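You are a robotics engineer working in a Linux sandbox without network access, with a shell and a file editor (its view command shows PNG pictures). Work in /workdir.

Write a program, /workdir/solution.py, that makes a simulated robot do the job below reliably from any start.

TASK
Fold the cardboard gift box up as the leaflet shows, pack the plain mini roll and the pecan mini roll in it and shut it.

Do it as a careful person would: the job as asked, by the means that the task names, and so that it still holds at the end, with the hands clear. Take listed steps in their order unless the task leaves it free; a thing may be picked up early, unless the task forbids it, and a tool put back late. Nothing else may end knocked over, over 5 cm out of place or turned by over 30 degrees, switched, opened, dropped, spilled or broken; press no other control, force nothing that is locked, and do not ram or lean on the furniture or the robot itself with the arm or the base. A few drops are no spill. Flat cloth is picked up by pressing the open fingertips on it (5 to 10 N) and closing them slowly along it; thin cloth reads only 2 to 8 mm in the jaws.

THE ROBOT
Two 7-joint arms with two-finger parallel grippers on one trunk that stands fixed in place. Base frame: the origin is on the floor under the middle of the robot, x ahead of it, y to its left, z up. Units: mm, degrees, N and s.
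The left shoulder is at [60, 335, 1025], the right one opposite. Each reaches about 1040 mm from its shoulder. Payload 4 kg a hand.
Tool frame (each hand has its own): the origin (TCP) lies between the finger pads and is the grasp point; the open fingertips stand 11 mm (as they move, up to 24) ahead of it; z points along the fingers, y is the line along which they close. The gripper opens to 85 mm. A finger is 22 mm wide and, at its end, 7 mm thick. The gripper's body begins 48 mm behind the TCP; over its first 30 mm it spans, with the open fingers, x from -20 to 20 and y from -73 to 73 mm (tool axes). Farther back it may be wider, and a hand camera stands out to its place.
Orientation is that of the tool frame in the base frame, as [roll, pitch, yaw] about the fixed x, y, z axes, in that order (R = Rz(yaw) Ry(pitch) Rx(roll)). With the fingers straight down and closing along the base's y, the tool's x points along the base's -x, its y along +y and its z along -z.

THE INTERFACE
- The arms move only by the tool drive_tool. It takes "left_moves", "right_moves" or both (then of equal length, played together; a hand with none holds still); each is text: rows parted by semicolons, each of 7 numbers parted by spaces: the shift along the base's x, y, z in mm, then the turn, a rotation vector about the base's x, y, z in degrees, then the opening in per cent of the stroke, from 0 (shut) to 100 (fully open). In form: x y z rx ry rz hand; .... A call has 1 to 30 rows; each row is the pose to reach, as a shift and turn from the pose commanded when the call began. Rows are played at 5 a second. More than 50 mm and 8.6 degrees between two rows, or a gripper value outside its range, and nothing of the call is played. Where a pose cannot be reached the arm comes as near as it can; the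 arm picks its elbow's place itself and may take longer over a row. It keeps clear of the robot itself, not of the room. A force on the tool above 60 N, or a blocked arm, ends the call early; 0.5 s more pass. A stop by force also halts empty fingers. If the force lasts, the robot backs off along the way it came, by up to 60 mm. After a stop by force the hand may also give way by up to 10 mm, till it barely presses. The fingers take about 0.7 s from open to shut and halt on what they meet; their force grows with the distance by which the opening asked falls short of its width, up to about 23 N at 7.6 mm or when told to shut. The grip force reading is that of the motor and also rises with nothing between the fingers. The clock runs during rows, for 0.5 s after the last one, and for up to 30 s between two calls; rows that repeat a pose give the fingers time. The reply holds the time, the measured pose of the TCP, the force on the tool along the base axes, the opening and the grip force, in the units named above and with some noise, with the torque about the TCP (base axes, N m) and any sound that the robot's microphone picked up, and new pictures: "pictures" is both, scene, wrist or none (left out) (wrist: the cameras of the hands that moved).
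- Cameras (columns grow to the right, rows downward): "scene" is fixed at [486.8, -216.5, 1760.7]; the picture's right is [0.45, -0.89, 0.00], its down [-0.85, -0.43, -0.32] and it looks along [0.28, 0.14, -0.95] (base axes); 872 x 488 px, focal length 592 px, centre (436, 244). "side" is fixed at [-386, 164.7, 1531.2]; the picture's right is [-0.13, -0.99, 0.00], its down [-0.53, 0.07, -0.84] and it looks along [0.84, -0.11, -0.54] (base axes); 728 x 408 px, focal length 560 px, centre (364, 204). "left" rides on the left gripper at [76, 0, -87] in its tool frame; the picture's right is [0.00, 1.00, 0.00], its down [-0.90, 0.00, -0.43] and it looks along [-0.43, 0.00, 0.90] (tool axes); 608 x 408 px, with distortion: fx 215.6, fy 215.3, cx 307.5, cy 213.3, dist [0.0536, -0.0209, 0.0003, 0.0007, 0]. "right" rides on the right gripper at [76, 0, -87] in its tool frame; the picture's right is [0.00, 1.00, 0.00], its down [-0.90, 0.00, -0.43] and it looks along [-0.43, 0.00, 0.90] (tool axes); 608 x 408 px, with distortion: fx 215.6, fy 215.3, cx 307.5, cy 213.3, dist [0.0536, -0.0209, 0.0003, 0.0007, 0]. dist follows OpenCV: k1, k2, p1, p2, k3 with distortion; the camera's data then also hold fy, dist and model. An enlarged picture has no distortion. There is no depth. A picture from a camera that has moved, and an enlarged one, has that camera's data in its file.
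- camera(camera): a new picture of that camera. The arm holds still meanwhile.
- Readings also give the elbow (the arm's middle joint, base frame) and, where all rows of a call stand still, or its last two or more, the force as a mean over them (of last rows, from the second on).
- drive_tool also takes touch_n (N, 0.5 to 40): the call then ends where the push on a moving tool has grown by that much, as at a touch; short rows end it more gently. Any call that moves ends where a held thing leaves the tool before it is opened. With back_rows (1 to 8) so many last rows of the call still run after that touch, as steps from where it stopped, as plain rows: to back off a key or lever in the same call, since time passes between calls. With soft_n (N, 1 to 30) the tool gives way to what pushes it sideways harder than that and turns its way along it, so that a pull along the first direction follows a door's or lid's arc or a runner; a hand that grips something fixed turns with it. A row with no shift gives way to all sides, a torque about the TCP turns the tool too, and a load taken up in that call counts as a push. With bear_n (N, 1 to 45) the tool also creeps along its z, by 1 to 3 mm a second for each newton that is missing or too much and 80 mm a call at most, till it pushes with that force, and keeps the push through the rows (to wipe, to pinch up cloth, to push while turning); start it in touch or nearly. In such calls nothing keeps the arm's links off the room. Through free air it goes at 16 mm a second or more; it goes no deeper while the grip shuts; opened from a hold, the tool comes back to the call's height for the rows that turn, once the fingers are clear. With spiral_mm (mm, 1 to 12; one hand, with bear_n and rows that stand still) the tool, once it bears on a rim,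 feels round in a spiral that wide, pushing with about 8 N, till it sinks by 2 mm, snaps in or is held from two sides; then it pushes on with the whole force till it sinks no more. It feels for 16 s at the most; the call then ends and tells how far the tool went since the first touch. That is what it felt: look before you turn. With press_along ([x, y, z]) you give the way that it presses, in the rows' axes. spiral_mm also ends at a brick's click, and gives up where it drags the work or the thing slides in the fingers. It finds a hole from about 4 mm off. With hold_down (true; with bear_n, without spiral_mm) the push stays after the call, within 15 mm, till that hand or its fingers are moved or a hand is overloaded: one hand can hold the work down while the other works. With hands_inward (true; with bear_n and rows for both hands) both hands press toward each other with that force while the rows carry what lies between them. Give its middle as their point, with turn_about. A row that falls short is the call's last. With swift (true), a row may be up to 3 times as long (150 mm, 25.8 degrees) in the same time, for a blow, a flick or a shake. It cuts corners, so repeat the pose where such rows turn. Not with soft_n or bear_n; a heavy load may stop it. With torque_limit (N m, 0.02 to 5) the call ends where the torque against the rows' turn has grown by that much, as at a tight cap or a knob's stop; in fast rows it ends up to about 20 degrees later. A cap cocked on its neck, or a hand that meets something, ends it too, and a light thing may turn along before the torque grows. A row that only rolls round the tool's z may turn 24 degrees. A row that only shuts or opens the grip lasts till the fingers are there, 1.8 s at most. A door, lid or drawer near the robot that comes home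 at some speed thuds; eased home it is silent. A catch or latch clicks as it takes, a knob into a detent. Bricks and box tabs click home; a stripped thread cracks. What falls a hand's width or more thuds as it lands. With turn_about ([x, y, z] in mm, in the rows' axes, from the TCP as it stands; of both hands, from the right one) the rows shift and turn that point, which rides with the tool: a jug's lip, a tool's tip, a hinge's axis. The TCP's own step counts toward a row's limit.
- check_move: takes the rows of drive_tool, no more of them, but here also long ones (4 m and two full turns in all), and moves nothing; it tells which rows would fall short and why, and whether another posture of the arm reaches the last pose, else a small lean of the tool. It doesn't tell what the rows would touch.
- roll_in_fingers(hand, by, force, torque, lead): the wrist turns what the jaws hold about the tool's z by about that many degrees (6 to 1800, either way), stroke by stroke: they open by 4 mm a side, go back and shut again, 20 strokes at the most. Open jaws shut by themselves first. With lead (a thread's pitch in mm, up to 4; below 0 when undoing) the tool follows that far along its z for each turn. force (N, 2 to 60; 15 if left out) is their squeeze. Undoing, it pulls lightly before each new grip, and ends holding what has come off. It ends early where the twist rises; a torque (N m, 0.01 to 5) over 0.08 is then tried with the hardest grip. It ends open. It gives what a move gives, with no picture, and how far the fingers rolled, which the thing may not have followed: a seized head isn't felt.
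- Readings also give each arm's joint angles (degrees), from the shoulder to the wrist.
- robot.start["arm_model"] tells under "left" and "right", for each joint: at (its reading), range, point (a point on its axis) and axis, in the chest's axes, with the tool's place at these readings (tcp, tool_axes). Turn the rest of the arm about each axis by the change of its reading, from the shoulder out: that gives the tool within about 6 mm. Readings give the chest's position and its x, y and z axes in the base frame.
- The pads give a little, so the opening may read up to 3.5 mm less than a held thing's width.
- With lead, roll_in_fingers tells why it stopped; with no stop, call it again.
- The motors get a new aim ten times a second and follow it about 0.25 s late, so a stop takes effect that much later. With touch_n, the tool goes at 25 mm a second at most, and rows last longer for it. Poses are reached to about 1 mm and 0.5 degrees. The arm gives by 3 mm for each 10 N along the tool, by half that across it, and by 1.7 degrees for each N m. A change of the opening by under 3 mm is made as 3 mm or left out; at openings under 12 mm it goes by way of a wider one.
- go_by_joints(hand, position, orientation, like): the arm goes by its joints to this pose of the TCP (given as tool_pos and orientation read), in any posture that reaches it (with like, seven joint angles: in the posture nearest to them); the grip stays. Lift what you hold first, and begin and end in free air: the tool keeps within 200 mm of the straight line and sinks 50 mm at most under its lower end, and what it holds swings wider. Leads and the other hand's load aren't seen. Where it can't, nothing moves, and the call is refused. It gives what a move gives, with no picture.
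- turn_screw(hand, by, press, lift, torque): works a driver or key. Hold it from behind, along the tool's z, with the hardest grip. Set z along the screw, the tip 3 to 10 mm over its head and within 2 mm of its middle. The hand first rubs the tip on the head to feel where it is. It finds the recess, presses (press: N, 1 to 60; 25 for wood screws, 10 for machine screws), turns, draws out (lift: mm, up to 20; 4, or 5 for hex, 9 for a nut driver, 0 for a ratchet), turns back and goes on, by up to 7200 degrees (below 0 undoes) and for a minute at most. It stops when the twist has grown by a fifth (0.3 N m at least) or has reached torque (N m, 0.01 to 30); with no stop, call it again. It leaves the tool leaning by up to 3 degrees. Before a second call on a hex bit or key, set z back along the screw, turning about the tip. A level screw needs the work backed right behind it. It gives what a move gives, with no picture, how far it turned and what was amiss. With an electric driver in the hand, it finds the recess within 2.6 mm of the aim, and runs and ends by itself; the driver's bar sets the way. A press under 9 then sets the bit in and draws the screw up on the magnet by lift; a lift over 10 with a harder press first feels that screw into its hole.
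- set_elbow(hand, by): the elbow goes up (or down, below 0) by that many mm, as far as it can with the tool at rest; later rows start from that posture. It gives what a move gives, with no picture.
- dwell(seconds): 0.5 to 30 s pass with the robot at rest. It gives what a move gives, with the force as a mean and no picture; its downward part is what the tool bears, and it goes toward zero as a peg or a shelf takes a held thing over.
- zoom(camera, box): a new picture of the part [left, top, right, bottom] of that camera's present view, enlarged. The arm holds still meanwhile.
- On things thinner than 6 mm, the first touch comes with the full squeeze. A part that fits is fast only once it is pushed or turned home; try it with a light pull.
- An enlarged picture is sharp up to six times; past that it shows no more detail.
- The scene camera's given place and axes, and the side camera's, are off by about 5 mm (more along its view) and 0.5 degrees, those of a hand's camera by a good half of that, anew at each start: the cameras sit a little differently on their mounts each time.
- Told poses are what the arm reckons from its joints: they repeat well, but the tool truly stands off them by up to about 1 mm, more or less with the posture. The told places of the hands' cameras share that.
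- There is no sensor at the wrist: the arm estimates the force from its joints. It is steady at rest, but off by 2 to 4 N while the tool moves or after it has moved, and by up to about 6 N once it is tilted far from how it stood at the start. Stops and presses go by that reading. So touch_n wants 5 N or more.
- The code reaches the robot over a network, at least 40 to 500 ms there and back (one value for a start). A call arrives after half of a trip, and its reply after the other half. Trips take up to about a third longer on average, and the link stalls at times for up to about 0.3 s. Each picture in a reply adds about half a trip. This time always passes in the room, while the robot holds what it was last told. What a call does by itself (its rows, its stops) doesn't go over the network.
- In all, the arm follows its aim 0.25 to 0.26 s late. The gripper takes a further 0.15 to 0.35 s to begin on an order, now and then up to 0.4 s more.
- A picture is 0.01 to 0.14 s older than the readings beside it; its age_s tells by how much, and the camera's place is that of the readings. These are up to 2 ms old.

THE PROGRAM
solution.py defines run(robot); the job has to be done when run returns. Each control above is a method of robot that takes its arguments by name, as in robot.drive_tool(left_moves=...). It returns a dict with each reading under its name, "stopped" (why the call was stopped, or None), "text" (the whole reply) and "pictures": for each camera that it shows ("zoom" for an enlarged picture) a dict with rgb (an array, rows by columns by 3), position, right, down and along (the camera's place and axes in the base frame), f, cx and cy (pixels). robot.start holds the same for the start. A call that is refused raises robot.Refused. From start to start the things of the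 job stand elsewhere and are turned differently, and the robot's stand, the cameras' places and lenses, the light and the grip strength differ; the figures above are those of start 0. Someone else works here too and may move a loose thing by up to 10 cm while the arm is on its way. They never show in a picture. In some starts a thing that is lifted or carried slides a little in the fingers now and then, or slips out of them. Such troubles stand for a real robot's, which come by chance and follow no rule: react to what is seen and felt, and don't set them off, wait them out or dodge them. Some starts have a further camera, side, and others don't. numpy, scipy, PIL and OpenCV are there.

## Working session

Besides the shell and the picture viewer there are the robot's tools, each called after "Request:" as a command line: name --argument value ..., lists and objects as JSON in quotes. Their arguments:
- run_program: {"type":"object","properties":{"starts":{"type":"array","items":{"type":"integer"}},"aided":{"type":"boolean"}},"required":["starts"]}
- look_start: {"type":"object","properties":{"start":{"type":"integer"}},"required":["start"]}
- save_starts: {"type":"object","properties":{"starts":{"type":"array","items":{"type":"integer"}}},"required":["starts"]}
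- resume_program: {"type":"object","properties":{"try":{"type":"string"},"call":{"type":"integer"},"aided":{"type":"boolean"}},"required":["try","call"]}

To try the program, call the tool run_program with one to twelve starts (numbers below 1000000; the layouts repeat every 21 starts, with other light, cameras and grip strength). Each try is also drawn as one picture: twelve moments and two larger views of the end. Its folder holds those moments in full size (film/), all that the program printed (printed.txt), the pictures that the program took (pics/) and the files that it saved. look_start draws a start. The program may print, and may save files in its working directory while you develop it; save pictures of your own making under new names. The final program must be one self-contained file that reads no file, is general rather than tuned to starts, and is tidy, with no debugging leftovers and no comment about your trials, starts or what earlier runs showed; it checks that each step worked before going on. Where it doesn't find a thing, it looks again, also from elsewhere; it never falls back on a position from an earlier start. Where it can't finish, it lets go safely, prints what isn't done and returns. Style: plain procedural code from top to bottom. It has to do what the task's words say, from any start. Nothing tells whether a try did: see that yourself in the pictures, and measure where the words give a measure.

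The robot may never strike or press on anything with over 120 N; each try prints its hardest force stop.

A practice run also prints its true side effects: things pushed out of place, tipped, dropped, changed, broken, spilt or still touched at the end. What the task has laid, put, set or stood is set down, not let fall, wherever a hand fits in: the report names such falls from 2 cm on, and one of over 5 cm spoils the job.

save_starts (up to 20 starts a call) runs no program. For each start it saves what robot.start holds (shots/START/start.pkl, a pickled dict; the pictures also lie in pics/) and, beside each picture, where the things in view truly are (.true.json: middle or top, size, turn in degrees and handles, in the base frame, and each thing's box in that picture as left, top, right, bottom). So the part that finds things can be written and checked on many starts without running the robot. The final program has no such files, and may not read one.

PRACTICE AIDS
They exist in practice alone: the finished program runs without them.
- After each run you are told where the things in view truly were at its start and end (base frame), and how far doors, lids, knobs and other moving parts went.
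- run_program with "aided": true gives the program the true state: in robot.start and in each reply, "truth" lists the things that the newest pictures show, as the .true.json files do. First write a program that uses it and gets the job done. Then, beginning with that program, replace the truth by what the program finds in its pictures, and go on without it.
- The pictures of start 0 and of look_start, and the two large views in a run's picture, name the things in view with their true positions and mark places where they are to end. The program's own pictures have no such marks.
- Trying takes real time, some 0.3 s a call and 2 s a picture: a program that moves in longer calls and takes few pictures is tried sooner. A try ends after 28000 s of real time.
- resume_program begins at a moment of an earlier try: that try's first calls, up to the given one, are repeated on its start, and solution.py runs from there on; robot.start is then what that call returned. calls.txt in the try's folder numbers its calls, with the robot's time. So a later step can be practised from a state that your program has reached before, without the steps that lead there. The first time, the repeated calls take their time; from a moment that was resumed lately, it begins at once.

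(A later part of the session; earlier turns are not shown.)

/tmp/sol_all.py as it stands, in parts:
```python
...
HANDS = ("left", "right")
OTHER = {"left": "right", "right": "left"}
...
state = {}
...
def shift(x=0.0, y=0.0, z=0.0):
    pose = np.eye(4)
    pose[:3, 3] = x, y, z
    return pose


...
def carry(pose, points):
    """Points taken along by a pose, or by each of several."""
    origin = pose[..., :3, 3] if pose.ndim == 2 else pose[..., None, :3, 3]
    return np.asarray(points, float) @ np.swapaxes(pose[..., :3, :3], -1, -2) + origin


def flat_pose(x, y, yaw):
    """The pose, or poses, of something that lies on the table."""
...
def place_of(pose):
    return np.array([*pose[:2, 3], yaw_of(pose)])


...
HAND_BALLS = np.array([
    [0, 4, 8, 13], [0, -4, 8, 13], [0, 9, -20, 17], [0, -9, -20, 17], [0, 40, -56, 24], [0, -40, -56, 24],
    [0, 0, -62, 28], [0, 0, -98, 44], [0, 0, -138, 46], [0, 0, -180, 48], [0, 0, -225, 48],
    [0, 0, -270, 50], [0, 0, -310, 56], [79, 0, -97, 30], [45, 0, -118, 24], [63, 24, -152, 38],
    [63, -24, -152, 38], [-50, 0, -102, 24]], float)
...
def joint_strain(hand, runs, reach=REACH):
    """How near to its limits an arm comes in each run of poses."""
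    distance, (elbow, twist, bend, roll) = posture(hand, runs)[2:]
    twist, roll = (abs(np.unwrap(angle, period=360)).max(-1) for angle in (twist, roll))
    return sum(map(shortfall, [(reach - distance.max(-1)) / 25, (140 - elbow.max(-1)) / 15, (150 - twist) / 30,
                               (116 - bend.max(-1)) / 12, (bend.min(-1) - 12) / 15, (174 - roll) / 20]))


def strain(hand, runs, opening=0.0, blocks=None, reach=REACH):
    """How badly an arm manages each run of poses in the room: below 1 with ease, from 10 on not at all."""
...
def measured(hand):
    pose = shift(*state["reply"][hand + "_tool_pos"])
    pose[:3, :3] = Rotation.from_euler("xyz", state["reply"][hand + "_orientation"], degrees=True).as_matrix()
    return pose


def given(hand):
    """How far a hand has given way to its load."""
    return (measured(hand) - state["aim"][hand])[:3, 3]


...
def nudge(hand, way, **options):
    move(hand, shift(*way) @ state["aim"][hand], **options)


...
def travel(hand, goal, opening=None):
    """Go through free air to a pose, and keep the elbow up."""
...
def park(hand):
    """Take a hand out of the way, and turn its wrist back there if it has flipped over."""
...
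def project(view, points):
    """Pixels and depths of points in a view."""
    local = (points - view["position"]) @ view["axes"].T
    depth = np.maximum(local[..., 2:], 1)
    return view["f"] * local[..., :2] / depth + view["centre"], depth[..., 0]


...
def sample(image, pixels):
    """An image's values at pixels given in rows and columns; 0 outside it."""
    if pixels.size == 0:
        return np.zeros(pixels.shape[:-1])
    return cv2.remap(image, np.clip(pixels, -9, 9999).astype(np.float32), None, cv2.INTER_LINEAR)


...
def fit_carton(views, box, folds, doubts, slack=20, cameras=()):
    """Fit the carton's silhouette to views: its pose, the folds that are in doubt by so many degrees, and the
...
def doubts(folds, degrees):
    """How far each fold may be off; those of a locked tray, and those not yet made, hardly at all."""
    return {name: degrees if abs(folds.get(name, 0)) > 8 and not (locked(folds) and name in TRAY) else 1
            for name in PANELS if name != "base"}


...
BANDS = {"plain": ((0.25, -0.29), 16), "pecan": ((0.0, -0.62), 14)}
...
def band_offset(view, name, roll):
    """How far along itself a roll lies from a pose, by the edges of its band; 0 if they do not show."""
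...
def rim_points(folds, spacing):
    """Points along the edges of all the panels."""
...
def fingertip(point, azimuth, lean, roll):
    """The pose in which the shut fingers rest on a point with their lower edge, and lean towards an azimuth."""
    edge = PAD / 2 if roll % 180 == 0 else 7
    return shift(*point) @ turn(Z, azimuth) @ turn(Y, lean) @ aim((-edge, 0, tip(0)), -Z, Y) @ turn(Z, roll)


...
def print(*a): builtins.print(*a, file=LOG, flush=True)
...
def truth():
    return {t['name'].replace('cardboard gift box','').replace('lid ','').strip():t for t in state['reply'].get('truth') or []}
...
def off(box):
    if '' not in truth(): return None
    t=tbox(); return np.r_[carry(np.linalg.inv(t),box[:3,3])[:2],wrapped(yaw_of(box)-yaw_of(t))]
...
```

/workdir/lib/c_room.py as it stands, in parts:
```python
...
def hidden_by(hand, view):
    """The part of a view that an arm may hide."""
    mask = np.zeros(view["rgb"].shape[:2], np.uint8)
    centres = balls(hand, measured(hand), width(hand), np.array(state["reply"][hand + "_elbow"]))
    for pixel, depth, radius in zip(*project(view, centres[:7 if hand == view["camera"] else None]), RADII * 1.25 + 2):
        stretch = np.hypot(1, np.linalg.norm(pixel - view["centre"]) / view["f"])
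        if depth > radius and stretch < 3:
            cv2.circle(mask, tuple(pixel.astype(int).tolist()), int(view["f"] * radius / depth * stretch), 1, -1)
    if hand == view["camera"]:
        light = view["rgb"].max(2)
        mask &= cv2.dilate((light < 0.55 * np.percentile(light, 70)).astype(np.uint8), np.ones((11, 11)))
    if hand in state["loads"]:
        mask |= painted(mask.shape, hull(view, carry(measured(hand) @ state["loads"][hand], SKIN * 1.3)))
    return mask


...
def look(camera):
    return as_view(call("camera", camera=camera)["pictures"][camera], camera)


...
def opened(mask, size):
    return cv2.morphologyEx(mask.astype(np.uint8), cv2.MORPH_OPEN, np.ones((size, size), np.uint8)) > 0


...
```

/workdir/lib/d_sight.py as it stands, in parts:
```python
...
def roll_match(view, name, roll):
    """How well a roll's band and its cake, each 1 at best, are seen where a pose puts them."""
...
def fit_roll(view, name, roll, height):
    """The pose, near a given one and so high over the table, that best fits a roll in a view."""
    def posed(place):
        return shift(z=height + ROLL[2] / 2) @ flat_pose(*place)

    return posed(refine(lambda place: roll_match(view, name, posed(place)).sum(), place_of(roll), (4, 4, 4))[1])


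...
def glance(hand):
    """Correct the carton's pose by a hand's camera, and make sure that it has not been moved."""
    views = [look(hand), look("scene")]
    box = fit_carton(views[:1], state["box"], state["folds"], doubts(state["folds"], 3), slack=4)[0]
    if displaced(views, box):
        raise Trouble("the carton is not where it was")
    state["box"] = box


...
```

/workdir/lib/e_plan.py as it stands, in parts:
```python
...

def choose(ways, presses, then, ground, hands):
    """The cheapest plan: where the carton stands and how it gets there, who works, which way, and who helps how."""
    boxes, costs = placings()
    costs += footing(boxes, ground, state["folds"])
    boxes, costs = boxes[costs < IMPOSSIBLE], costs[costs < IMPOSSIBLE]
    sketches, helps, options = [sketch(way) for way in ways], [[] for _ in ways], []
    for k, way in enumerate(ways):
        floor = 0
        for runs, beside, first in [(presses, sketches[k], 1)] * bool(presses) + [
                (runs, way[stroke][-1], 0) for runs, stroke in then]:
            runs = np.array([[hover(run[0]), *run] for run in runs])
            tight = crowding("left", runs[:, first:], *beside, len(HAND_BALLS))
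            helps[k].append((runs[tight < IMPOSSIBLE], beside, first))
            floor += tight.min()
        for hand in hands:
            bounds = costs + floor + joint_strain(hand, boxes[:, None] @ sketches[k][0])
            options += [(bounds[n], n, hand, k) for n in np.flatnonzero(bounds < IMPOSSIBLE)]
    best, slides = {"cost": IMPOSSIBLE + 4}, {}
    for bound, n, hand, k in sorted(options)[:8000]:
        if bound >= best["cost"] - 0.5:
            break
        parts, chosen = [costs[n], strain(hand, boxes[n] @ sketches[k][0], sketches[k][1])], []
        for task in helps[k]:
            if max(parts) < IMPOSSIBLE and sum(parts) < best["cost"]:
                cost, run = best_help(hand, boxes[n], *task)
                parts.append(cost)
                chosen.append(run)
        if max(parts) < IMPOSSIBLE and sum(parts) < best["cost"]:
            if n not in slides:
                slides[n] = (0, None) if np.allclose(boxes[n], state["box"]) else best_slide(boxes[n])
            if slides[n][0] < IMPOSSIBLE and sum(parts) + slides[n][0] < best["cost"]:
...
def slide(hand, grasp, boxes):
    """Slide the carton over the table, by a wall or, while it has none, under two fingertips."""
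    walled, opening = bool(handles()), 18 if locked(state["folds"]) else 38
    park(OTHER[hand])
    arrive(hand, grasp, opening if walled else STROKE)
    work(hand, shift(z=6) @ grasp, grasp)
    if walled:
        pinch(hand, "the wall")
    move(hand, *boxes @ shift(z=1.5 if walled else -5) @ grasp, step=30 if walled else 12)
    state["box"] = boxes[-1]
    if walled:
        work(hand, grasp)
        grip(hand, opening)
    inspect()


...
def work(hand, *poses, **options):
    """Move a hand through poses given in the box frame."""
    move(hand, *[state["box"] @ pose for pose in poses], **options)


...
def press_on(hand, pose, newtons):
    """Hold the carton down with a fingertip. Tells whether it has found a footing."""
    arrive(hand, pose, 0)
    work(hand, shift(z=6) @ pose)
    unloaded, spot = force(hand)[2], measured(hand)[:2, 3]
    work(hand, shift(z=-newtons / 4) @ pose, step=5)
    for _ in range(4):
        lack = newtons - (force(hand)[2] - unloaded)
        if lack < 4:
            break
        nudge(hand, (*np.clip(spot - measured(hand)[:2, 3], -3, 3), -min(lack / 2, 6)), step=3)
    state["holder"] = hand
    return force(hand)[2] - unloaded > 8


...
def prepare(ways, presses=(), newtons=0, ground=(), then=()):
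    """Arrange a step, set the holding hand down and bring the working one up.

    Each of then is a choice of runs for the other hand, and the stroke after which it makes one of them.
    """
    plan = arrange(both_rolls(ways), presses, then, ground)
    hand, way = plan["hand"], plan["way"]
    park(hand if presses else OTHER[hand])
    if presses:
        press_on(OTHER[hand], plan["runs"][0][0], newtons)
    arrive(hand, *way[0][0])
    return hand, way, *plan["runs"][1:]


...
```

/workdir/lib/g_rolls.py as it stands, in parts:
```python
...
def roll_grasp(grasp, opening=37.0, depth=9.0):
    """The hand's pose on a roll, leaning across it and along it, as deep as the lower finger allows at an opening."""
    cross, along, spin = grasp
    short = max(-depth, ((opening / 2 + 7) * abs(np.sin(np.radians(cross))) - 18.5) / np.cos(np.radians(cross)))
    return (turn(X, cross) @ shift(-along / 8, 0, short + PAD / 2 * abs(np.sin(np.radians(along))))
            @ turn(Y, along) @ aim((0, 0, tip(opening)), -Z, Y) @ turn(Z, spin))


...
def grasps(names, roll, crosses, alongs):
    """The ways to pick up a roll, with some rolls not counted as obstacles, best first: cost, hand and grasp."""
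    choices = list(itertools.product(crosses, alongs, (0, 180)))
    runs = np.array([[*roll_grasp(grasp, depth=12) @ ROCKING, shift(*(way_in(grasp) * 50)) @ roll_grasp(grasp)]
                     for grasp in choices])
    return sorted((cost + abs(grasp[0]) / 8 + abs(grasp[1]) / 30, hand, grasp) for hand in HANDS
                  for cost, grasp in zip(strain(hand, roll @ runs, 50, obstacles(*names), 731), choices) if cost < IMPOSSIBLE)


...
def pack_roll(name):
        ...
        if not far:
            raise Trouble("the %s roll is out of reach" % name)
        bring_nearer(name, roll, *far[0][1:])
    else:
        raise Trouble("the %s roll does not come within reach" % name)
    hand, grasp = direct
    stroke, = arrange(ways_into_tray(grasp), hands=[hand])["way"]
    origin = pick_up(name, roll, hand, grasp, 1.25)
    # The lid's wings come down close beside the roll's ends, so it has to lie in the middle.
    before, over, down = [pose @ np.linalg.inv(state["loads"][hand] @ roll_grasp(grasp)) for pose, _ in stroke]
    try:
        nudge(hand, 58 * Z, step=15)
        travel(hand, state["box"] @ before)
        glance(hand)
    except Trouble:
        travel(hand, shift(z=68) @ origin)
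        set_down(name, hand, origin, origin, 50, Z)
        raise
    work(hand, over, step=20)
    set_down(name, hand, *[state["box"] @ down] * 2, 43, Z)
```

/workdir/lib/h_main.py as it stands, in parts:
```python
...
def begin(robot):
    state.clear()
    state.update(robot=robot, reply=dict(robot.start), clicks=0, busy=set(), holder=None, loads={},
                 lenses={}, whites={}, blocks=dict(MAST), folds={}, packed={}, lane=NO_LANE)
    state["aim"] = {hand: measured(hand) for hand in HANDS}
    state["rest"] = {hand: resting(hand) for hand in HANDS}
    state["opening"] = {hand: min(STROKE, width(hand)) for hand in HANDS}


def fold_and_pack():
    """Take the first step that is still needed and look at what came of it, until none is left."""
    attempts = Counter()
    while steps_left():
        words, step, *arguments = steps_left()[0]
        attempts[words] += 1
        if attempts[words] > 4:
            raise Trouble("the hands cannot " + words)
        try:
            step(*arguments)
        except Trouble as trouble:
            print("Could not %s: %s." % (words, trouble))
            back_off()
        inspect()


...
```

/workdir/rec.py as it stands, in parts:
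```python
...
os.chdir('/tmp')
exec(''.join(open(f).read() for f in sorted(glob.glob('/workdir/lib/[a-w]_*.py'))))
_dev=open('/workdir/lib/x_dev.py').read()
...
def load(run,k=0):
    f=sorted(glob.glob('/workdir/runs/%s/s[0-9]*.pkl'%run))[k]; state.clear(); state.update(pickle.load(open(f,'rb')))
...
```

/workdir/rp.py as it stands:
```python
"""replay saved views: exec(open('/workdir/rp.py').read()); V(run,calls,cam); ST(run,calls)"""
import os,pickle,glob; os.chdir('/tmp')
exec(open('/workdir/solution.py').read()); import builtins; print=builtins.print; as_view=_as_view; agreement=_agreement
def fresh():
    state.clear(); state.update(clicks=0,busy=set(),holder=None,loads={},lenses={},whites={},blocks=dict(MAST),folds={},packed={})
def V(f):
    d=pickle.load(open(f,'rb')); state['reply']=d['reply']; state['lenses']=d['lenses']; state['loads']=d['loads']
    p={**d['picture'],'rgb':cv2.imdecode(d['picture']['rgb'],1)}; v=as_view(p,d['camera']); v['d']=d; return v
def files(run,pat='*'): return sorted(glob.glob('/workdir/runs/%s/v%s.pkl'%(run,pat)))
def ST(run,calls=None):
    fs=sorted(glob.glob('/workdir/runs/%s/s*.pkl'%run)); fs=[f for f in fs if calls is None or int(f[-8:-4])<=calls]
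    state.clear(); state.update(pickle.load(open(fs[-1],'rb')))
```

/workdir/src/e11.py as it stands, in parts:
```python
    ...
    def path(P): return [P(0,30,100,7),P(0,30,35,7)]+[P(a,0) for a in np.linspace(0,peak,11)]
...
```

View /workdir/my/a.png

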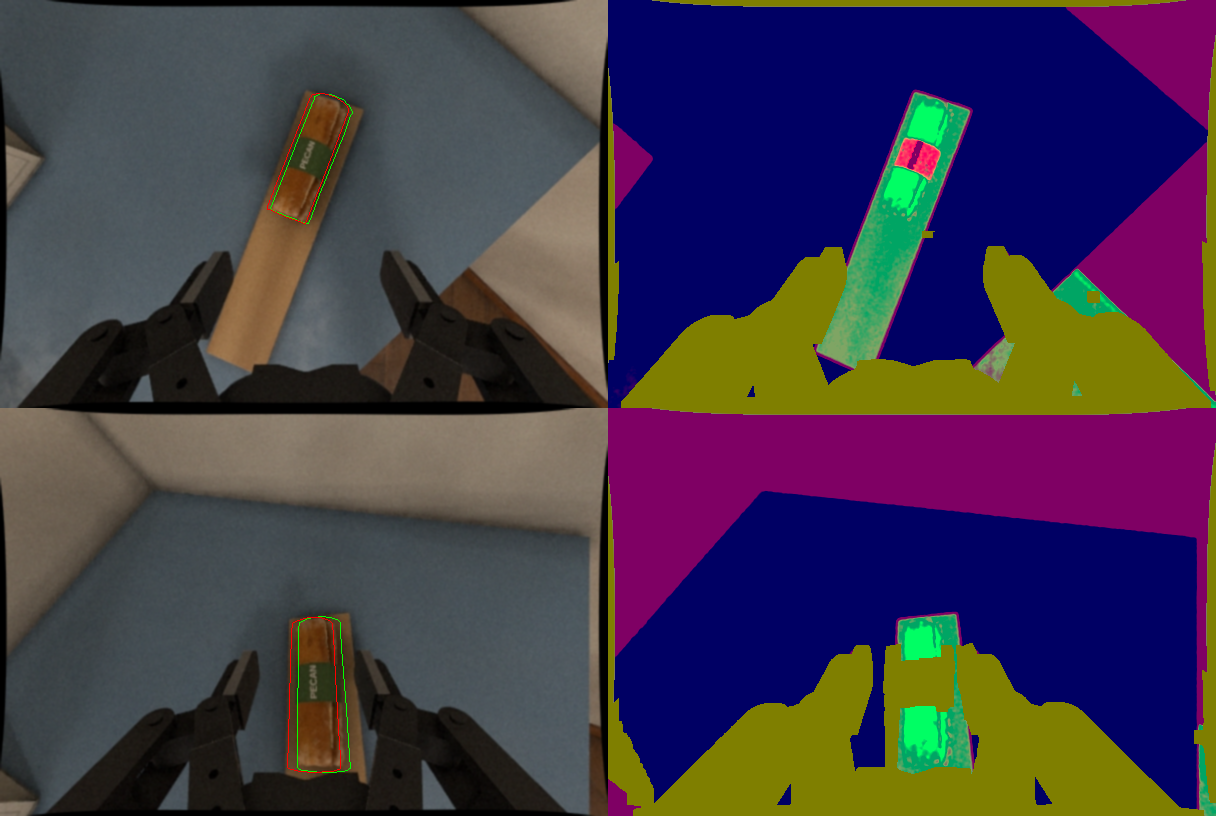

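```bash
cd /workdir; cat > /tmp/a.py <<'E'
exec(open('/workdir/rp.py').read())
np.set_printoptions(precision=2)
for d in sorted(glob.glob('/workdir/runs/09[3-6]_start*')):
    run=d.split('/')[-1]
    try: ST(run)
    except Exception as e: continue
    for f in files(run,'*_[lr]*')[::-1]:
        dd=pickle.load(open(f,'rb'))
        if dd['tag']!='check_roll' or 'pecan mini roll' not in dd['truth']: continue
        t=dd['truth']['pecan mini roll']; v=V(f)
        T=shift(z=t['centre'][2]-740)@flat_pose(*t['centre'][:2],t['yaw'])
        px=project(v,carry(T,[(x,y,17) for x in range(-9,10,3) for y in (-12,-10,10,12)]))[0]
        if np.linalg.norm(px.mean(0)-v['centre'])>130: continue
        b=np.median(sample(v['rgb'],px[None])[0],0)
        fing=v['rgb'][330:400,120:200].reshape(-1,3); fing=fing[fing.max(1)<np.percentile(fing.max(1),50)]
        fi=np.median(fing,0); L=np.percentile(v['rgb'].max(2),70)
        print(run,'band',b.round(),'%.2f g/r %.2f g/b %.2f'%(b.max()/L,b[1]/b[0],b[1]/b[2]),'| finger',fi.round(),'%.2f g/r %.2f g/b %.2f'%(fi.max()/L,fi[1]/fi[0],fi[1]/fi[2]),'clear %.2f'%sample(v['clear'],px[None]).mean())
        break
E
python /tmp/a.py
```

```text
093_start43 band [67. 71. 34.] 0.64 g/r 1.06 g/b 2.11 | finger [24. 18. 13.] 0.22 g/r 0.73 g/b 1.39 clear 0.50
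093_start44 band [53. 65. 32.] 0.62 g/r 1.21 g/b 2.00 | finger [13. 12.  9.] 0.12 g/r 0.89 g/b 1.23 clear 0.65
093_start45 band [73. 85. 44.] 0.62 g/r 1.17 g/b 1.92 | finger [22. 19. 17.] 0.16 g/r 0.87 g/b 1.17 clear 1.00
093_start48 band [59. 66. 37.] 0.57 g/r 1.12 g/b 1.78 | finger [15. 11.  9.] 0.13 g/r 0.77 g/b 1.30 clear 1.00
093_start49 band [44. 53. 24.] 0.67 g/r 1.19 g/b 2.19 | finger [12. 10.  8.] 0.15 g/r 0.83 g/b 1.25 clear 1.00
093_start52 band [46. 56. 27.] 0.70 g/r 1.23 g/b 2.12 | finger [9. 8. 6.] 0.11 g/r 0.88 g/b 1.27 clear 1.00
093_start54 band [55. 65. 33.] 0.65 g/r 1.19 g/b 2.01 | finger [15. 13. 10.] 0.15 g/r 0.84 g/b 1.24 clear 0.75
093_start55 band [45. 55. 28.] 0.64 g/r 1.23 g/b 1.95 | finger [10.  9.  8.] 0.12 g/r 0.87 g/b 1.16 clear 1.00
093_start72 band [52. 61. 30.] 0.61 g/r 1.17 g/b 2.04 | finger [14. 12. 10.] 0.14 g/r 0.83 g/b 1.20 clear 1.00
093_start80 band [65. 75. 39.] 0.72 g/r 1.17 g/b 1.93 | finger [19. 16. 13.] 0.18 g/r 0.86 g/b 1.20 clear 1.00
094_start46 band [61. 75. 43.] 0.67 g/r 1.25 g/b 1.75 | finger [19. 18. 17.] 0.17 g/r 0.94 g/b 1.03 clear 1.00
094_start47 band [54. 66. 34.] 0.66 g/r 1.23 g/b 1.95 | finger [14. 13. 11.] 0.14 g/r 0.93 g/b 1.16 clear 1.00
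094_start50 band [49. 62. 34.] 0.63 g/r 1.27 g/b 1.82 | finger [10.  9.  9.] 0.10 g/r 0.96 g/b 1.05 clear 1.00
094_start56 band [78. 90. 48.] 0.68 g/r 1.15 g/b 1.86 | finger [22. 19. 16.] 0.17 g/r 0.83 g/b 1.15 clear 1.00
094_start57 band [59. 68. 34.] 0.71 g/r 1.16 g/b 2.01 | finger [20. 17. 14.] 0.21 g/r 0.82 g/b 1.21 clear 1.00
094_start61 band [64. 76. 39.] 0.73 g/r 1.18 g/b 1.94 | finger [16. 14. 12.] 0.15 g/r 0.87 g/b 1.19 clear 0.95
094_start63 band [50. 58. 29.] 0.60 g/r 1.17 g/b 2.01 | finger [18. 15. 13.] 0.18 g/r 0.85 g/b 1.13 clear 1.00
094_start69 band [71. 83. 43.] 0.64 g/r 1.18 g/b 1.96 | finger [19. 16. 14.] 0.15 g/r 0.84 g/b 1.18 clear 1.00
094_start70 band [75. 84. 38.] 0.75 g/r 1.11 g/b 2.22 | finger [26. 21. 16.] 0.24 g/r 0.81 g/b 1.35 clear 1.00
094_start79 band [51. 63. 32.] 0.71 g/r 1.23 g/b 1.98 | finger [21. 18. 16.] 0.24 g/r 0.87 g/b 1.15 clear 1.00
095_start46 band [58. 73. 41.] 0.64 g/r 1.25 g/b 1.79 | finger [19. 18. 17.] 0.17 g/r 0.95 g/b 1.03 clear 1.00
095_start51 band [56. 65. 33.] 0.61 g/r 1.15 g/b 1.97 | finger [14. 12. 10.] 0.14 g/r 0.83 g/b 1.17 clear 1.00
095_start53 band [56. 65. 34.] 0.65 g/r 1.16 g/b 1.92 | finger [16. 14. 12.] 0.16 g/r 0.85 g/b 1.16 clear 1.00
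095_start58 band [ 84. 102.  58.] 0.68 g/r 1.21 g/b 1.76 | finger [27. 25. 23.] 0.18 g/r 0.91 g/b 1.06 clear 0.64
095_start60 band [55. 63. 31.] 0.60 g/r 1.15 g/b 2.04 | finger [18. 15. 12.] 0.17 g/r 0.83 g/b 1.20 clear 1.00
095_start62 band [46. 51. 25.] 0.70 g/r 1.12 g/b 2.07 | finger [14. 11.  8.] 0.19 g/r 0.75 g/b 1.26 clear 0.89
095_start63 band [60. 70. 37.] 0.69 g/r 1.16 g/b 1.88 | finger [19. 16. 14.] 0.19 g/r 0.85 g/b 1.15 clear 1.00
095_start64 band [50. 60. 29.] 0.70 g/r 1.22 g/b 2.09 | finger [15. 13. 10.] 0.18 g/r 0.86 g/b 1.37 clear 0.50
095_start66 band [53. 62. 31.] 0.65 g/r 1.17 g/b 1.98 | finger [16. 13. 11.] 0.17 g/r 0.83 g/b 1.27 clear 0.86
095_start77 band [67. 82. 43.] 0.65 g/r 1.23 g/b 1.93 | finger [24. 22. 19.] 0.19 g/r 0.92 g/b 1.16 clear 1.00
095_start78 band [48. 57. 27.] 0.67 g/r 1.18 g/b 2.10 | finger [14. 11.  9.] 0.16 g/r 0.80 g/b 1.28 clear 0.84
096_start46 band [38. 46. 26.] 0.40 g/r 1.23 g/b 1.80 | finger [24. 24. 24.] 0.21 g/r 0.97 g/b 1.00 clear 0.14
096_start65 band [42. 50. 24.] 0.53 g/r 1.20 g/b 2.11 | finger [13. 10.  8.] 0.14 g/r 0.78 g/b 1.28 clear 0.00
096_start81 band [31. 33. 18.] 0.28 g/r 1.07 g/b 1.90 | finger [19. 15. 13.] 0.16 g/r 0.81 g/b 1.13 clear 0.00
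096_start82 band [21. 24. 11.] 0.30 g/r 1.13 g/b 2.17 | finger [11.  9.  7.] 0.14 g/r 0.79 g/b 1.18 clear 0.00
```

```bash
cd /workdir; cat > /tmp/a.py <<'E'
exec(open('/workdir/rp.py').read())
run='096_start82'
for f in files(run,'0[67]*_right'):
    d=pickle.load(open(f,'rb'))
    if d['tag']=='glance' and int(f.split('/v')[1][:4])>600:
        state['reply']=d['reply']; P=np.linalg.inv(d['box'])@measured('right')
        print(f[-16:],P[:3,3],'z',P[:3,2]*100,'y',P[:3,1]*100,d['reply']['right_joint angles'])
ST(run,632)
print(state['folds'])
for st in ({},{'back wall':95}):
  card = cKDTree(rim_points({**state["folds"], **st}, 6))
  for pt in [(0,-22,3),(40,-22,3)]:
    for lean in (30,45):
      print(st,pt,lean,[int((card.query(carry(fingertip(pt,az,lean,0),HAND_BALLS[2:,:3]))[0]-HAND_BALLS[2:,3]).min()) for az in range(0,360,30)],[int((card.query(carry(fingertip(pt,az,lean,180),HAND_BALLS[2:,:3]))[0]-HAND_BALLS[2:,3]).min()) for az in range(0,360,30)])
E
python /tmp/a.py; grep -h -A3 '== fold in the flap' runs/09[456]_start*/log.txt | grep -E '^press' | cut -c1-75 | head -40;  grep -h -A8 '== fold in the flap' runs/09[456]_start*/log.txt | grep -E '^press' | cut -c1-75 | head -40
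```

```text
/v0637_right.pkl [ -2.9 -23.6 199.7] z [ 43.3  25.  -86.6] y [-49.8  86.7   0.2] [36.5, 58.6, 29.0, 41.1, -51.2, 69.2, -116.9]
/v0659_right.pkl [ -4.6 -23.9 183.8] z [ 43.3  25.  -86.6] y [-50.3  86.4  -0.2] [34.0, 61.8, 27.9, 36.7, -51.5, 70.8, -114.8]
/v0679_right.pkl [ -2.8 -23.8 186.4] z [ 43.   24.9 -86.8] y [-49.8  86.7   0.2] [32.3, 65.5, 31.2, 27.8, -53.8, 74.6, -119.5]
/v0713_right.pkl [ -2.8 -22.9 185.6] z [ 42.7  24.8 -86.9] y [-50.5  86.3  -0.2] [32.7, 61.6, 28.2, 36.6, -51.3, 71.1, -115.4]
/v0758_right.pkl [-10.6 -26.5 110.6] z [ 50.2   0.3 -86.5] y [   0.1 -100.    -0.3] [35.1, 55.0, 11.0, 63.6, -28.9, 35.5, 34.2]
{'front wall': np.float64(89.99454246077525), 'wall top': np.float64(86.0), 'inner wall': np.float64(94.0), 'back wall': np.float64(40.14277290023798), 'lid': np.float64(0.0058851187797496), 'flap': np.float64(20.0849431337336), 'left side': np.float64(88.79278393192848), 'left front ear': np.float64(89.4736337697309), 'left back ear': np.float64(87.57896812890401), 'left wing': np.float64(94.81687162136834), 'right side': np.float64(88.95677909530328), 'right front ear': np.float64(89.31951368689707), 'right back ear': np.float64(87.21322166935201), 'right wing': np.float64(101.00179955169749)}
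{} (0, -22, 3) 30 [3, 6, 19, 28, 19, 6, 3, 2, 1, 3, 1, 2] [3, 0, -5, 11, -3, 0, 3, 2, 1, 3, 1, 2]
{} (0, -22, 3) 45 [-6, -2, 0, 8, 1, -2, -6, -6, -5, -4, -5, -6] [-6, 2, -20, -14, -20, 2, -6, -6, -5, -4, -5, -6]
{} (40, -22, 3) 30 [3, 3, 3, 3, 13, 6, 3, 2, 1, 3, 1, 2] [3, 3, -5, -11, 10, 1, -6, 1, 1, 3, 1, 2]
{} (40, -22, 3) 45 [-6, -6, -1, -6, 2, 3, -7, -6, -5, -4, -5, -6] [-6, -6, -6, -15, -23, -16, -16, -6, -5, -4, -5, -6]
{'back wall': 95} (0, -22, 3) 30 [-12, -31, -29, -31, -29, -30, -12, 2, 1, 3, 1, 2] [-12, -31, -29, -31, -29, -30, -12, 2, 1, 3, 1, 2]
{'back wall': 95} (0, -22, 3) 45 [-8, -37, -23, -20, -23, -34, -9, -6, -5, -4, -5, -6] [-8, -37, -13, 3, -13, -34, -9, -6, -5, -4, -5, -6]
{'back wall': 95} (40, -22, 3) 30 [-17, -28, -42, -31, -30, -32, -8, 2, 1, 3, 1, 2] [-17, -28, -42, -31, -30, -32, -19, 1, 1, 3, 1, 2]
{'back wall': 95} (40, -22, 3) 45 [-6, -16, -37, -26, -20, -45, -13, -6, -5, -4, -5, -6] [-6, -12, -37, -16, -1, -45, -16, -6, -5, -4, -5, -6]
press #516 | r[ 42. -22.  38.] e[-0.   1.8 16. ] F[-1.1 -1.1 34.1] w0.0 | l
press #580 | r[  3. -21.  32.] e[ 1.5  9.4 23.7] F[ 0.1  5.6 26. ] w0.0 | l
press #538 | r[  4. -21.  39.] e[ 1.6  5.  25. ] F[ 2.4 -5.  34.5] w0.0 | l
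press #721 | r[  1. -25.  38.] e[10.8 -3.  32.2] F[ 1.9 -1.5 28.9] w0.0 | l
press #516 | r[ 42. -22.  38.] e[-0.   1.8 16. ] F[-1.1 -1.1 34.1] w0.0 | l
press #580 | r[  3. -21.  32.] e[ 1.5  9.4 23.7] F[ 0.1  5.6 26. ] w0.0 | l
press #538 | r[  4. -21.  39.] e[ 1.6  5.  25. ] F[ 2.4 -5.  34.5] w0.0 | l
press #721 | r[  1. -25.  38.] e[10.8 -3.  32.2] F[ 1.9 -1.5 28.9] w0.0 | l
```

```bash
cd /workdir; cat runs/09[3-6]_start*/log.txt | grep -E '^press' | python -c "
import sys,re,numpy as np
R=[]
for l in sys.stdin:
    m=re.findall(r'\[([^\]]*)\]',l); R.append([float(x) for k in range(3) for x in m[k].split()])
R=np.array(R); e=np.linalg.norm(R[:,3:6],axis=1); np.set_printoptions(precision=1,suppress=True,linewidth=150)
print(len(R),np.percentile(e,[10,50,90,99,100])); print(R[np.argsort(-e)[:14]])
k=(abs(R[:,1]+22)<6)&(R[:,2]<45); print(k.sum(),np.percentile(R[k,2],[10,50,75,90,100]), (R[k,2]>32).mean())
"; grep -c 'arm was blocked' runs/09[3-6]_start*/log.txt | grep -v ':0'; sed -n 640,648p runs/096_start82/calls.txt
```

```text
123 [13.2 16.4 23.6 29.2 34.1]
[[  1.  -25.   38.   10.8  -3.   32.2   1.9  -1.5  28.9]
 [  1.   50.   29.   -7.9   1.1  28.2   5.9   0.5  25.5]
 [-39.  -22.   39.   10.   -0.3  26.8   2.6  -0.9  27.6]
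 [-40.  -21.   29.   10.8   5.3  25.2   4.1   4.5  18.7]
 [ 23.   53.   27.    6.1   1.9  25.5  -5.3   1.9  24.2]
 [-26.  -47.   29.    6.6  -1.5  25.3  -3.4  -0.9  22.7]
 [ -0.   63.   27.   -4.5  -4.3  25.1   2.9   4.4  24.4]
 [-63.  -62.   75.    2.3 -10.7  23.1   2.1  -8.2  21.8]
 [  4.  -21.   39.    1.6   5.   25.    2.4  -5.   34.5]
 [  3.  -21.   32.    1.5   9.4  23.7   0.1   5.6  26. ]
 [-63.  -57.   76.    2.8 -12.4  22.   -1.1  -9.9  27. ]
 [-63.  -55.   76.    1.1 -10.9  21.5  -0.6  -8.8  25.8]
 [ 42.  -20.   32.    0.   10.1  21.3   3.7   7.8  26.7]
 [-65.  -53.   73.    4.6  -4.2  22.7   4.9   5.4  22. ]]
12 [29.3 38.5 39.2 40.  40. ] 0.6666666666666666
runs/096_start82/log.txt:6
640 1360.0 s drive_tool
641 1361.4 s drive_tool
642 1362.8 s drive_tool
643 1363.9 s drive_tool
644 1365.1 s drive_tool
645 1366.6 s drive_tool
646 1368.7 s drive_tool
647 1370.3 s drive_tool
648 1372.4 s drive_tool
```

```bash
cd /workdir; grep -A22 '== pack the pecan' runs/096_start46/log.txt | cut -c1-200 | head -34; cat > /tmp/a.py <<'E'
exec(open('/workdir/rp.py').read())
for d in sorted(glob.glob('/workdir/runs/09[56]_start*')):
    run=d.split('/')[-1]
    ST(run)
    for f in files(run,'*_[lr]*'):
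        dd=pickle.load(open(f,'rb'))
        if dd['tag']!='glance' or dd['camera'] not in dd['loads']: continue
        v=V(f); h=dd['camera']; P=measured(h)@dd['loads'][h]
        for n in BANDS:
            t=dd['truth'].get(n+' mini roll')
            if t and t['centre'][2]>790:
                G=np.linalg.inv(dd['loads'][h])
                print(run,n,'true off',carry(np.linalg.inv(P),t['centre']),'tilt',t['tilt'],'band',band_offset(v,n,P),'tool z',G[:3,2],'x',G[:3,0])
E
python /tmp/a.py | grep -v crept
```

```text
== pack the pecan roll
  find pecan [ 923. -364.  115.] 767.0 [ 0.   0.   0.  -1.5  0. ]
DIRECT None
   board [ 886.9 -293.7  117. ]
PLAN 0.4 left 0
   board [ 886.9 -292.2  117.5]
BOARD [ 886.9 -292.2  117.5] [-180   45    0]
SEEN #600 [448. -25. -60.] [0.2 0.6 0.2] LS 86/90 WT 86/94 IW 94/85 BW 33/38 LID 8/0 ('plain', array([   2.,   35., -179.]))
== pack the pecan roll
  find pecan [ 744. -320.  116.] 767.0 [-0.2  0.7  0.  -1.5  0. ]
DIRECT ('right', (0, 0, 0))
PLAN 0.4 right 0
  check pecan [ 0.2  0.4  0.  -1.5  0. ]
   crept 7.5 [ 1.2 -0.4  0.  -0.5  0. ]
   squeeze 2.1 36.8
  glance r [2.4 0.9 1.1]
   squeeze 2.2 36.8
SEEN #642 [449. -25. -59.] [0.5 0.3 0.1] WT 86/94 IW 94/85 BW 33/38 LID 8/0 ('plain', array([  1.,  37., 180.])) ('pecan', array([   6.,  -18., -178.]))
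== put the serving board back
   board [ 703.9 -235.2  118. ]
BOARD [ 703.9 -235.2  118. ] [183.  -58.5   0. ]
   board [ 885.4 -295.2  117.5]
SEEN #665 [449. -26. -59.] [1.1 0.1 0.3] WT 86/94 IW 94/85 BW 33/38 LID 8/0 ('plain', array([  1.,  37., 180.])) ('pecan', array([   5.,  -16., -178.]))
== shut the lid
PLAN 0.6 left 1
  glance r [-0.  -1.3  0.3]
press #677 | r[ 61. -72.  68.] e[ 0.9  2.7 11.1] F[ 0.3 -3.3 24.5] w0.0 | l[-567.  226.  320.] e[ 0.4 -0.3  0.3] F[ 1.2  2.2 -0.4] w85.0 | box[0. 1. 1.] y0 t0 BW=38
  glance l [ 0.3 -0.5  0.1]
stroke #683 | l[-30. 149. 128.] e[ 0.4 -0.4 -0. ] F[1.8 2.  0.5] w62.3 | box[-1.  1.  1.] y0 t0 BW=45
stroke #684 | l[-29. 101. 161.] e[ 1.1 -0.3 -0.3] F[ 0.   2.2 -0.9] w62.3 | box[-1.  1.  1.] y0 t0 LID=3 BW=64
stroke #685 | l[-29.  51. 174.] e[ 0.6 -0.2 -0.3] F[0.9 1.2 1.1] w62.3 | box[-1.  1.  2.] y0 t0 LID=6 RBE=89 LBE=89
095_start46 plain true off [-0.7  0.4  2.3] tilt 1 band 0.0 tool z [-0.5 -0.2 -0.9] x [-0.9  0.1  0.5]
095_start46 pecan true off [ 8.4 -0.1  0.5] tilt 1 band 9.5 tool z [-0.  0. -1.] x [-1.  0. -0.]
095_start51 plain true off [ 3.1 -1.7 -3.8] tilt 15 band 0.0 tool z [-0.3  0.  -1. ] x [-1.   0.   0.3]
095_start51 pecan true off [ 4.2 -1.4  1.3] tilt 1 band 5.0 tool z [-0.  0. -1.] x [-1.  0. -0.]
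095_start53 plain true off [5.  1.1 2.1] tilt 1 band 7.0 tool z [-0.  0. -1.] x [-1.  0. -0.]
095_start53 pecan true off [-6.4 -0.1  1.4] tilt 1 band -7.5 tool z [ 0. -0. -1.] x [ 1.  0. -0.]
095_start58 plain true off [9.5 0.9 2.7] tilt 1 band 13.5 tool z [ 0.3 -0.2 -1. ] x [-1.  -0.  -0.3]
095_start58 pecan true off [-1.2 -0.4 -1.4] tilt 9 band -1.5 tool z [-0.3  0.  -1. ] x [-1.   0.   0.3]
095_start60 plain true off [-4.6  1.2  1.2] tilt 1 band -4.5 tool z [-0.  -0.2 -1. ] x [-1.  0. -0.]
095_start60 pecan true off [-0.1  0.   0.8] tilt 4 band 0.0 tool z [ 0.3  0.  -1. ] x [-1.   0.  -0.3]
095_start62 plain true off [-3.1  2.1  1.9] tilt 2 band -6.0 tool z [ 0.  -0.2 -1. ] x [ 1.  0. -0.]
095_start62 pecan true off [ 0.6  0.2 -0.3] tilt 1 band 1.0 tool z [ 0.5 -0.  -0.9] x [0.9 0.  0.5]
095_start63 plain true off [-0.1  1.1 -2.2] tilt 3 band 0.5 tool z [ 0.3 -0.2 -1. ] x [1.  0.  0.3]
095_start63 pecan true off [-1.9  2.2  0.4] tilt 3 band -3.5 tool z [-0.  -0.2 -1. ] x [-1.  0. -0.]
095_start64 plain true off [ 6.2 -0.4  0.4] tilt 1 band 6.0 tool z [-0.  0. -1.] x [-1.  0. -0.]
095_start64 pecan true off [2.4 0.4 0. ] tilt 0 band 2.5 tool z [-0.5  0.  -0.9] x [-0.9  0.   0.5]
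095_start66 plain true off [ 1.8 -1.2  0.3] tilt 3 band 1.5 tool z [-0.5  0.  -0.9] x [-0.9  0.   0.5]
095_start66 pecan true off [4.5 1.1 1.6] tilt 1 band 6.0 tool z [-0.  0. -1.] x [-1.  0. -0.]
095_start77 plain true off [-0.1 -0.2 -2.4] tilt 15 band 0.0 tool z [ 0.3  0.  -1. ] x [-1.   0.  -0.3]
095_start77 pecan true off [1.2 0.1 0.7] tilt 0 band 0.5 tool z [ 0. -0. -1.] x [ 1.  0. -0.]
095_start78 plain true off [ 3.7 -1.5  0.5] tilt 4 band 4.5 tool z [-0.3  0.  -1. ] x [-1.   0.   0.3]
095_start78 pecan true off [-0.1 -1.6 -2.2] tilt 1 band -1.0 tool z [-0.5  0.  -0.9] x [-0.9  0.   0.5]
096_start46 plain true off [0.7 2.1 2.4] tilt 2 band 1.0 tool z [-0.5 -0.2 -0.9] x [-0.9  0.1  0.5]
096_start46 pecan true off [3.1 0.  1.1] tilt 1 band 4.0 tool z [-0.  0. -1.] x [-1.  0. -0.]
096_start65 plain true off [-0.2  1.8  1. ] tilt 1 band -2.0 tool z [-0.5  0.  -0.9] x [-0.9  0.   0.5]
096_start81 plain true off [ 1.5 -0.1  0.6] tilt 3 band 1.0 tool z [-0.  -0.2 -1. ] x [-1.  0. -0.]
096_start81 pecan true off [-0.8  0.3  1.2] tilt 5 band 0.0 tool z [ 0.3  0.  -1. ] x [-1.   0.  -0.3]
096_start82 plain true off [-1.1 -1.5  2.2] tilt 3 band -1.0 tool z [ 0.5 -0.  -0.9] x [0.9 0.  0.5]
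096_start82 pecan true off [ 2.4 -1.2 -2.3] tilt 15 band 2.5 tool z [-0.3  0.  -1. ] x [-1.   0.   0.3]
```

```bash
cd /workdir; cat > /tmp/a.py <<'E'
exec(open('/workdir/rp.py').read())
A=[]
for d in sorted(glob.glob('/workdir/runs/09[3456]_start*')):
    run=d.split('/')[-1]
    try: ST(run)
    except: continue
    for f in files(run,'*_[lr]*'):
        dd=pickle.load(open(f,'rb'))
        if dd['tag']!='glance' or dd['camera'] not in dd['loads']: continue
        v=V(f); state['reply']['truth']=[{**t} for t in dd['truth'].values()]
        if '' not in truth(): continue
        b=fit_carton([v],dd['box'],dd['folds'],doubts(dd['folds'],3),slack=4)[0]
        c=fit_carton([v],dd['box'],dd['folds'],doubts(dd['folds'],3),slack=0.5)[0]
        A.append(np.r_[off(dd['box']),off(b),off(c)])
A=np.array(A); np.set_printoptions(precision=2); print(len(A),np.sqrt((A**2).mean(0)),abs(A).max(0),A.mean(0))
E
python /tmp/a.py | grep -v crept
```

```text
68 [1.15 0.79 0.27 1.53 1.11 0.4  1.09 0.79 0.27] [3.53 2.26 0.65 4.74 4.67 1.14 3.33 2.23 0.65] [-0.5  -0.37 -0.08 -0.24 -0.43  0.03 -0.41 -0.37 -0.08]
```

```bash
cd /workdir; cp -r lib old/lib_096; cat ed.py; cat > /tmp/e.py <<'E'
import sys; sys.path.insert(0,'/workdir')
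def edit(f,a,b):
    p='/workdir/lib/'+f; s=open(p).read(); assert s.count(a)==1,(f,a,s.count(a)); open(p,'w').write(s.replace(a,b))
edit('c_room.py','''        light = view["rgb"].max(2)
        mask &= cv2.dilate((light < 0.55 * np.percentile(light, 70)).astype(np.uint8), np.ones((11, 11)))
''','''        light, grey = view["rgb"].max(2), view["rgb"][..., 1] < 1.5 * view["rgb"][..., 2] + 3
        fingers = opened(grey & (light < 0.55 * np.percentile(light, 70)), 3)
        mask &= cv2.dilate(fingers.astype(np.uint8), np.ones((11, 11)))
''')
edit('e_plan.py','''        if lack < 4:
''','''        if lack < 4 or np.linalg.norm(given(hand)) > 23:
''')
edit('d_sight.py','''    box = fit_carton(views[:1], state["box"], state["folds"], doubts(state["folds"], 3), slack=4)[0]
''','''    slack = 1 if hand in state["loads"] else 4
    box = fit_carton(views[:1], state["box"], state["folds"], doubts(state["folds"], 3), slack)[0]
''')
edit('g_rolls.py','''    # The lid's wings come down close beside the roll's ends, so it has to lie in the middle.
    before, over, down = [pose @ np.linalg.inv(state["loads"][hand] @ roll_grasp(grasp)) for pose, _ in stroke]
    try:
        nudge(hand, 58 * Z, step=15)
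        travel(hand, state["box"] @ before)
''','''    try:
        nudge(hand, 58 * Z, step=15)
        travel(hand, state["box"] @ stroke[0][0])
''')
edit('g_rolls.py','''    work(hand, over, step=20)
''','''    # The lid's wings come down close beside the roll's ends, so it has to lie in the middle, however it sits in the hand.
    load = state["loads"][hand]
    load = load @ shift(0.85 * band_offset(look(hand), name, measured(hand) @ load))
    over, down = [pose @ np.linalg.inv(load @ roll_grasp(grasp)) for pose, _ in stroke[1:]]
    work(hand, over, step=20)
''')
# setbacks
edit('e_plan.py','''            bounds = costs + floor + joint_strain(hand, boxes[:, None] @ sketches[k][0])
''','''            bounds = costs + floor + joint_strain(hand, boxes[:, None] @ sketches[k][0]) + distrust(hand)
''')
edit('e_plan.py','''        parts, chosen = [costs[n], strain(hand, boxes[n] @ sketches[k][0], sketches[k][1])], []
''','''        parts, chosen = [costs[n], distrust(hand), strain(hand, boxes[n] @ sketches[k][0], sketches[k][1])], []
''')
edit('e_plan.py','''def choose(ways,''','''def distrust(choice):
    """The cost of a choice, of a hand or of a hand and its roll, with which the present step has failed before."""
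    return 1.5 * state["setbacks"][choice]


def choose(ways,''')
edit('e_plan.py','''    hand, way = plan["hand"], plan["way"]
''','''    hand, way = plan["hand"], plan["way"]
    state["choice"] = hand
''')
edit('g_rolls.py','''    return sorted((cost + abs(grasp[0]) / 8 + abs(grasp[1]) / 30, hand, grasp) for hand in HANDS
''','''    return sorted((cost + abs(grasp[0]) / 8 + abs(grasp[1]) / 30 + distrust((hand, grasp[2])), hand, grasp) for hand in HANDS
''')
edit('g_rolls.py','''    park(OTHER[hand])
    travel(hand, shift(z=25) @ roll @ before, 58)
''','''    state["choice"] = hand, grasp[2]
    park(OTHER[hand])
    travel(hand, shift(z=25) @ roll @ before, 58)
''')
edit('h_main.py','''        try:
            step(*arguments)
        except Trouble as trouble:
            print("Could not %s: %s." % (words, trouble))
''','''        state["choice"] = None
        try:
            step(*arguments)
            state["setbacks"].clear()
        except Trouble as trouble:
            print("Could not %s: %s." % (words, trouble))
            state["setbacks"][state["choice"]] += 1
''')
edit('h_main.py','''holder=None, loads={},
''','''holder=None, loads={}, setbacks=Counter(),
''')
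E
python /tmp/e.py; ./mk.sh; cat > /tmp/a.py <<'E'
exec(open('/workdir/rp.py').read())
run='096_start65'
ims=[]
for run,c in (('096_start65','0724_right'),('096_start65','0722_right'),('096_start81',None),('096_start46',None)):
    ST(run,716)
    f='/workdir/runs/%s/v%s.pkl'%(run,c) if c else [f for f in files(run,'*_[lr]*') if pickle.load(open(f,'rb'))['tag']=='glance'][7]
    v=V(f)
    if c:
        t=v['d']['truth']['pecan mini roll']
        T=shift(z=t['centre'][2]-740)@flat_pose(*t['centre'][:2],t['yaw'])
        s=fit_roll(v,'pecan',shift(z=27)@flat_pose(954,-104,159),8)
        print(c,place_of(T),place_of(s),roll_match(v,'pecan',s),roll_match(v,'pecan',T))
    im=np.clip(v['rgb']*1.4,0,255).astype(np.uint8); im[...,0]=np.where(v['clear']>0.99,im[...,0],im[...,0]//2+100)
    ims.append(im)
cv2.imwrite('/workdir/my/a.png',np.vstack([np.hstack(ims[:2]),np.hstack(ims[2:])])[...,::-1])
E
python /tmp/a.py
```

```text
def edit(path,*pairs):
    s=open(path).read()
    for a,b in pairs:
        assert a in s,(path,a)
        s=s.replace(a,b)
    open(path,'w').write(s)
def cut(path,a,b,new):
    s=open(path).read(); i=s.index(a); j=s.index(b,i) if b else len(s)
    open(path,'w').write(s[:i]+new+s[j:])
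0724_right [ 953. -107.  -21.] [ 955.5 -104.   159.5] [0.8 0.7] [0.6 0.6]
0722_right [ 953. -107.  -21.] [ 953.5 -103.5  159. ] [0.8 0.6] [0.7 0.6]
```

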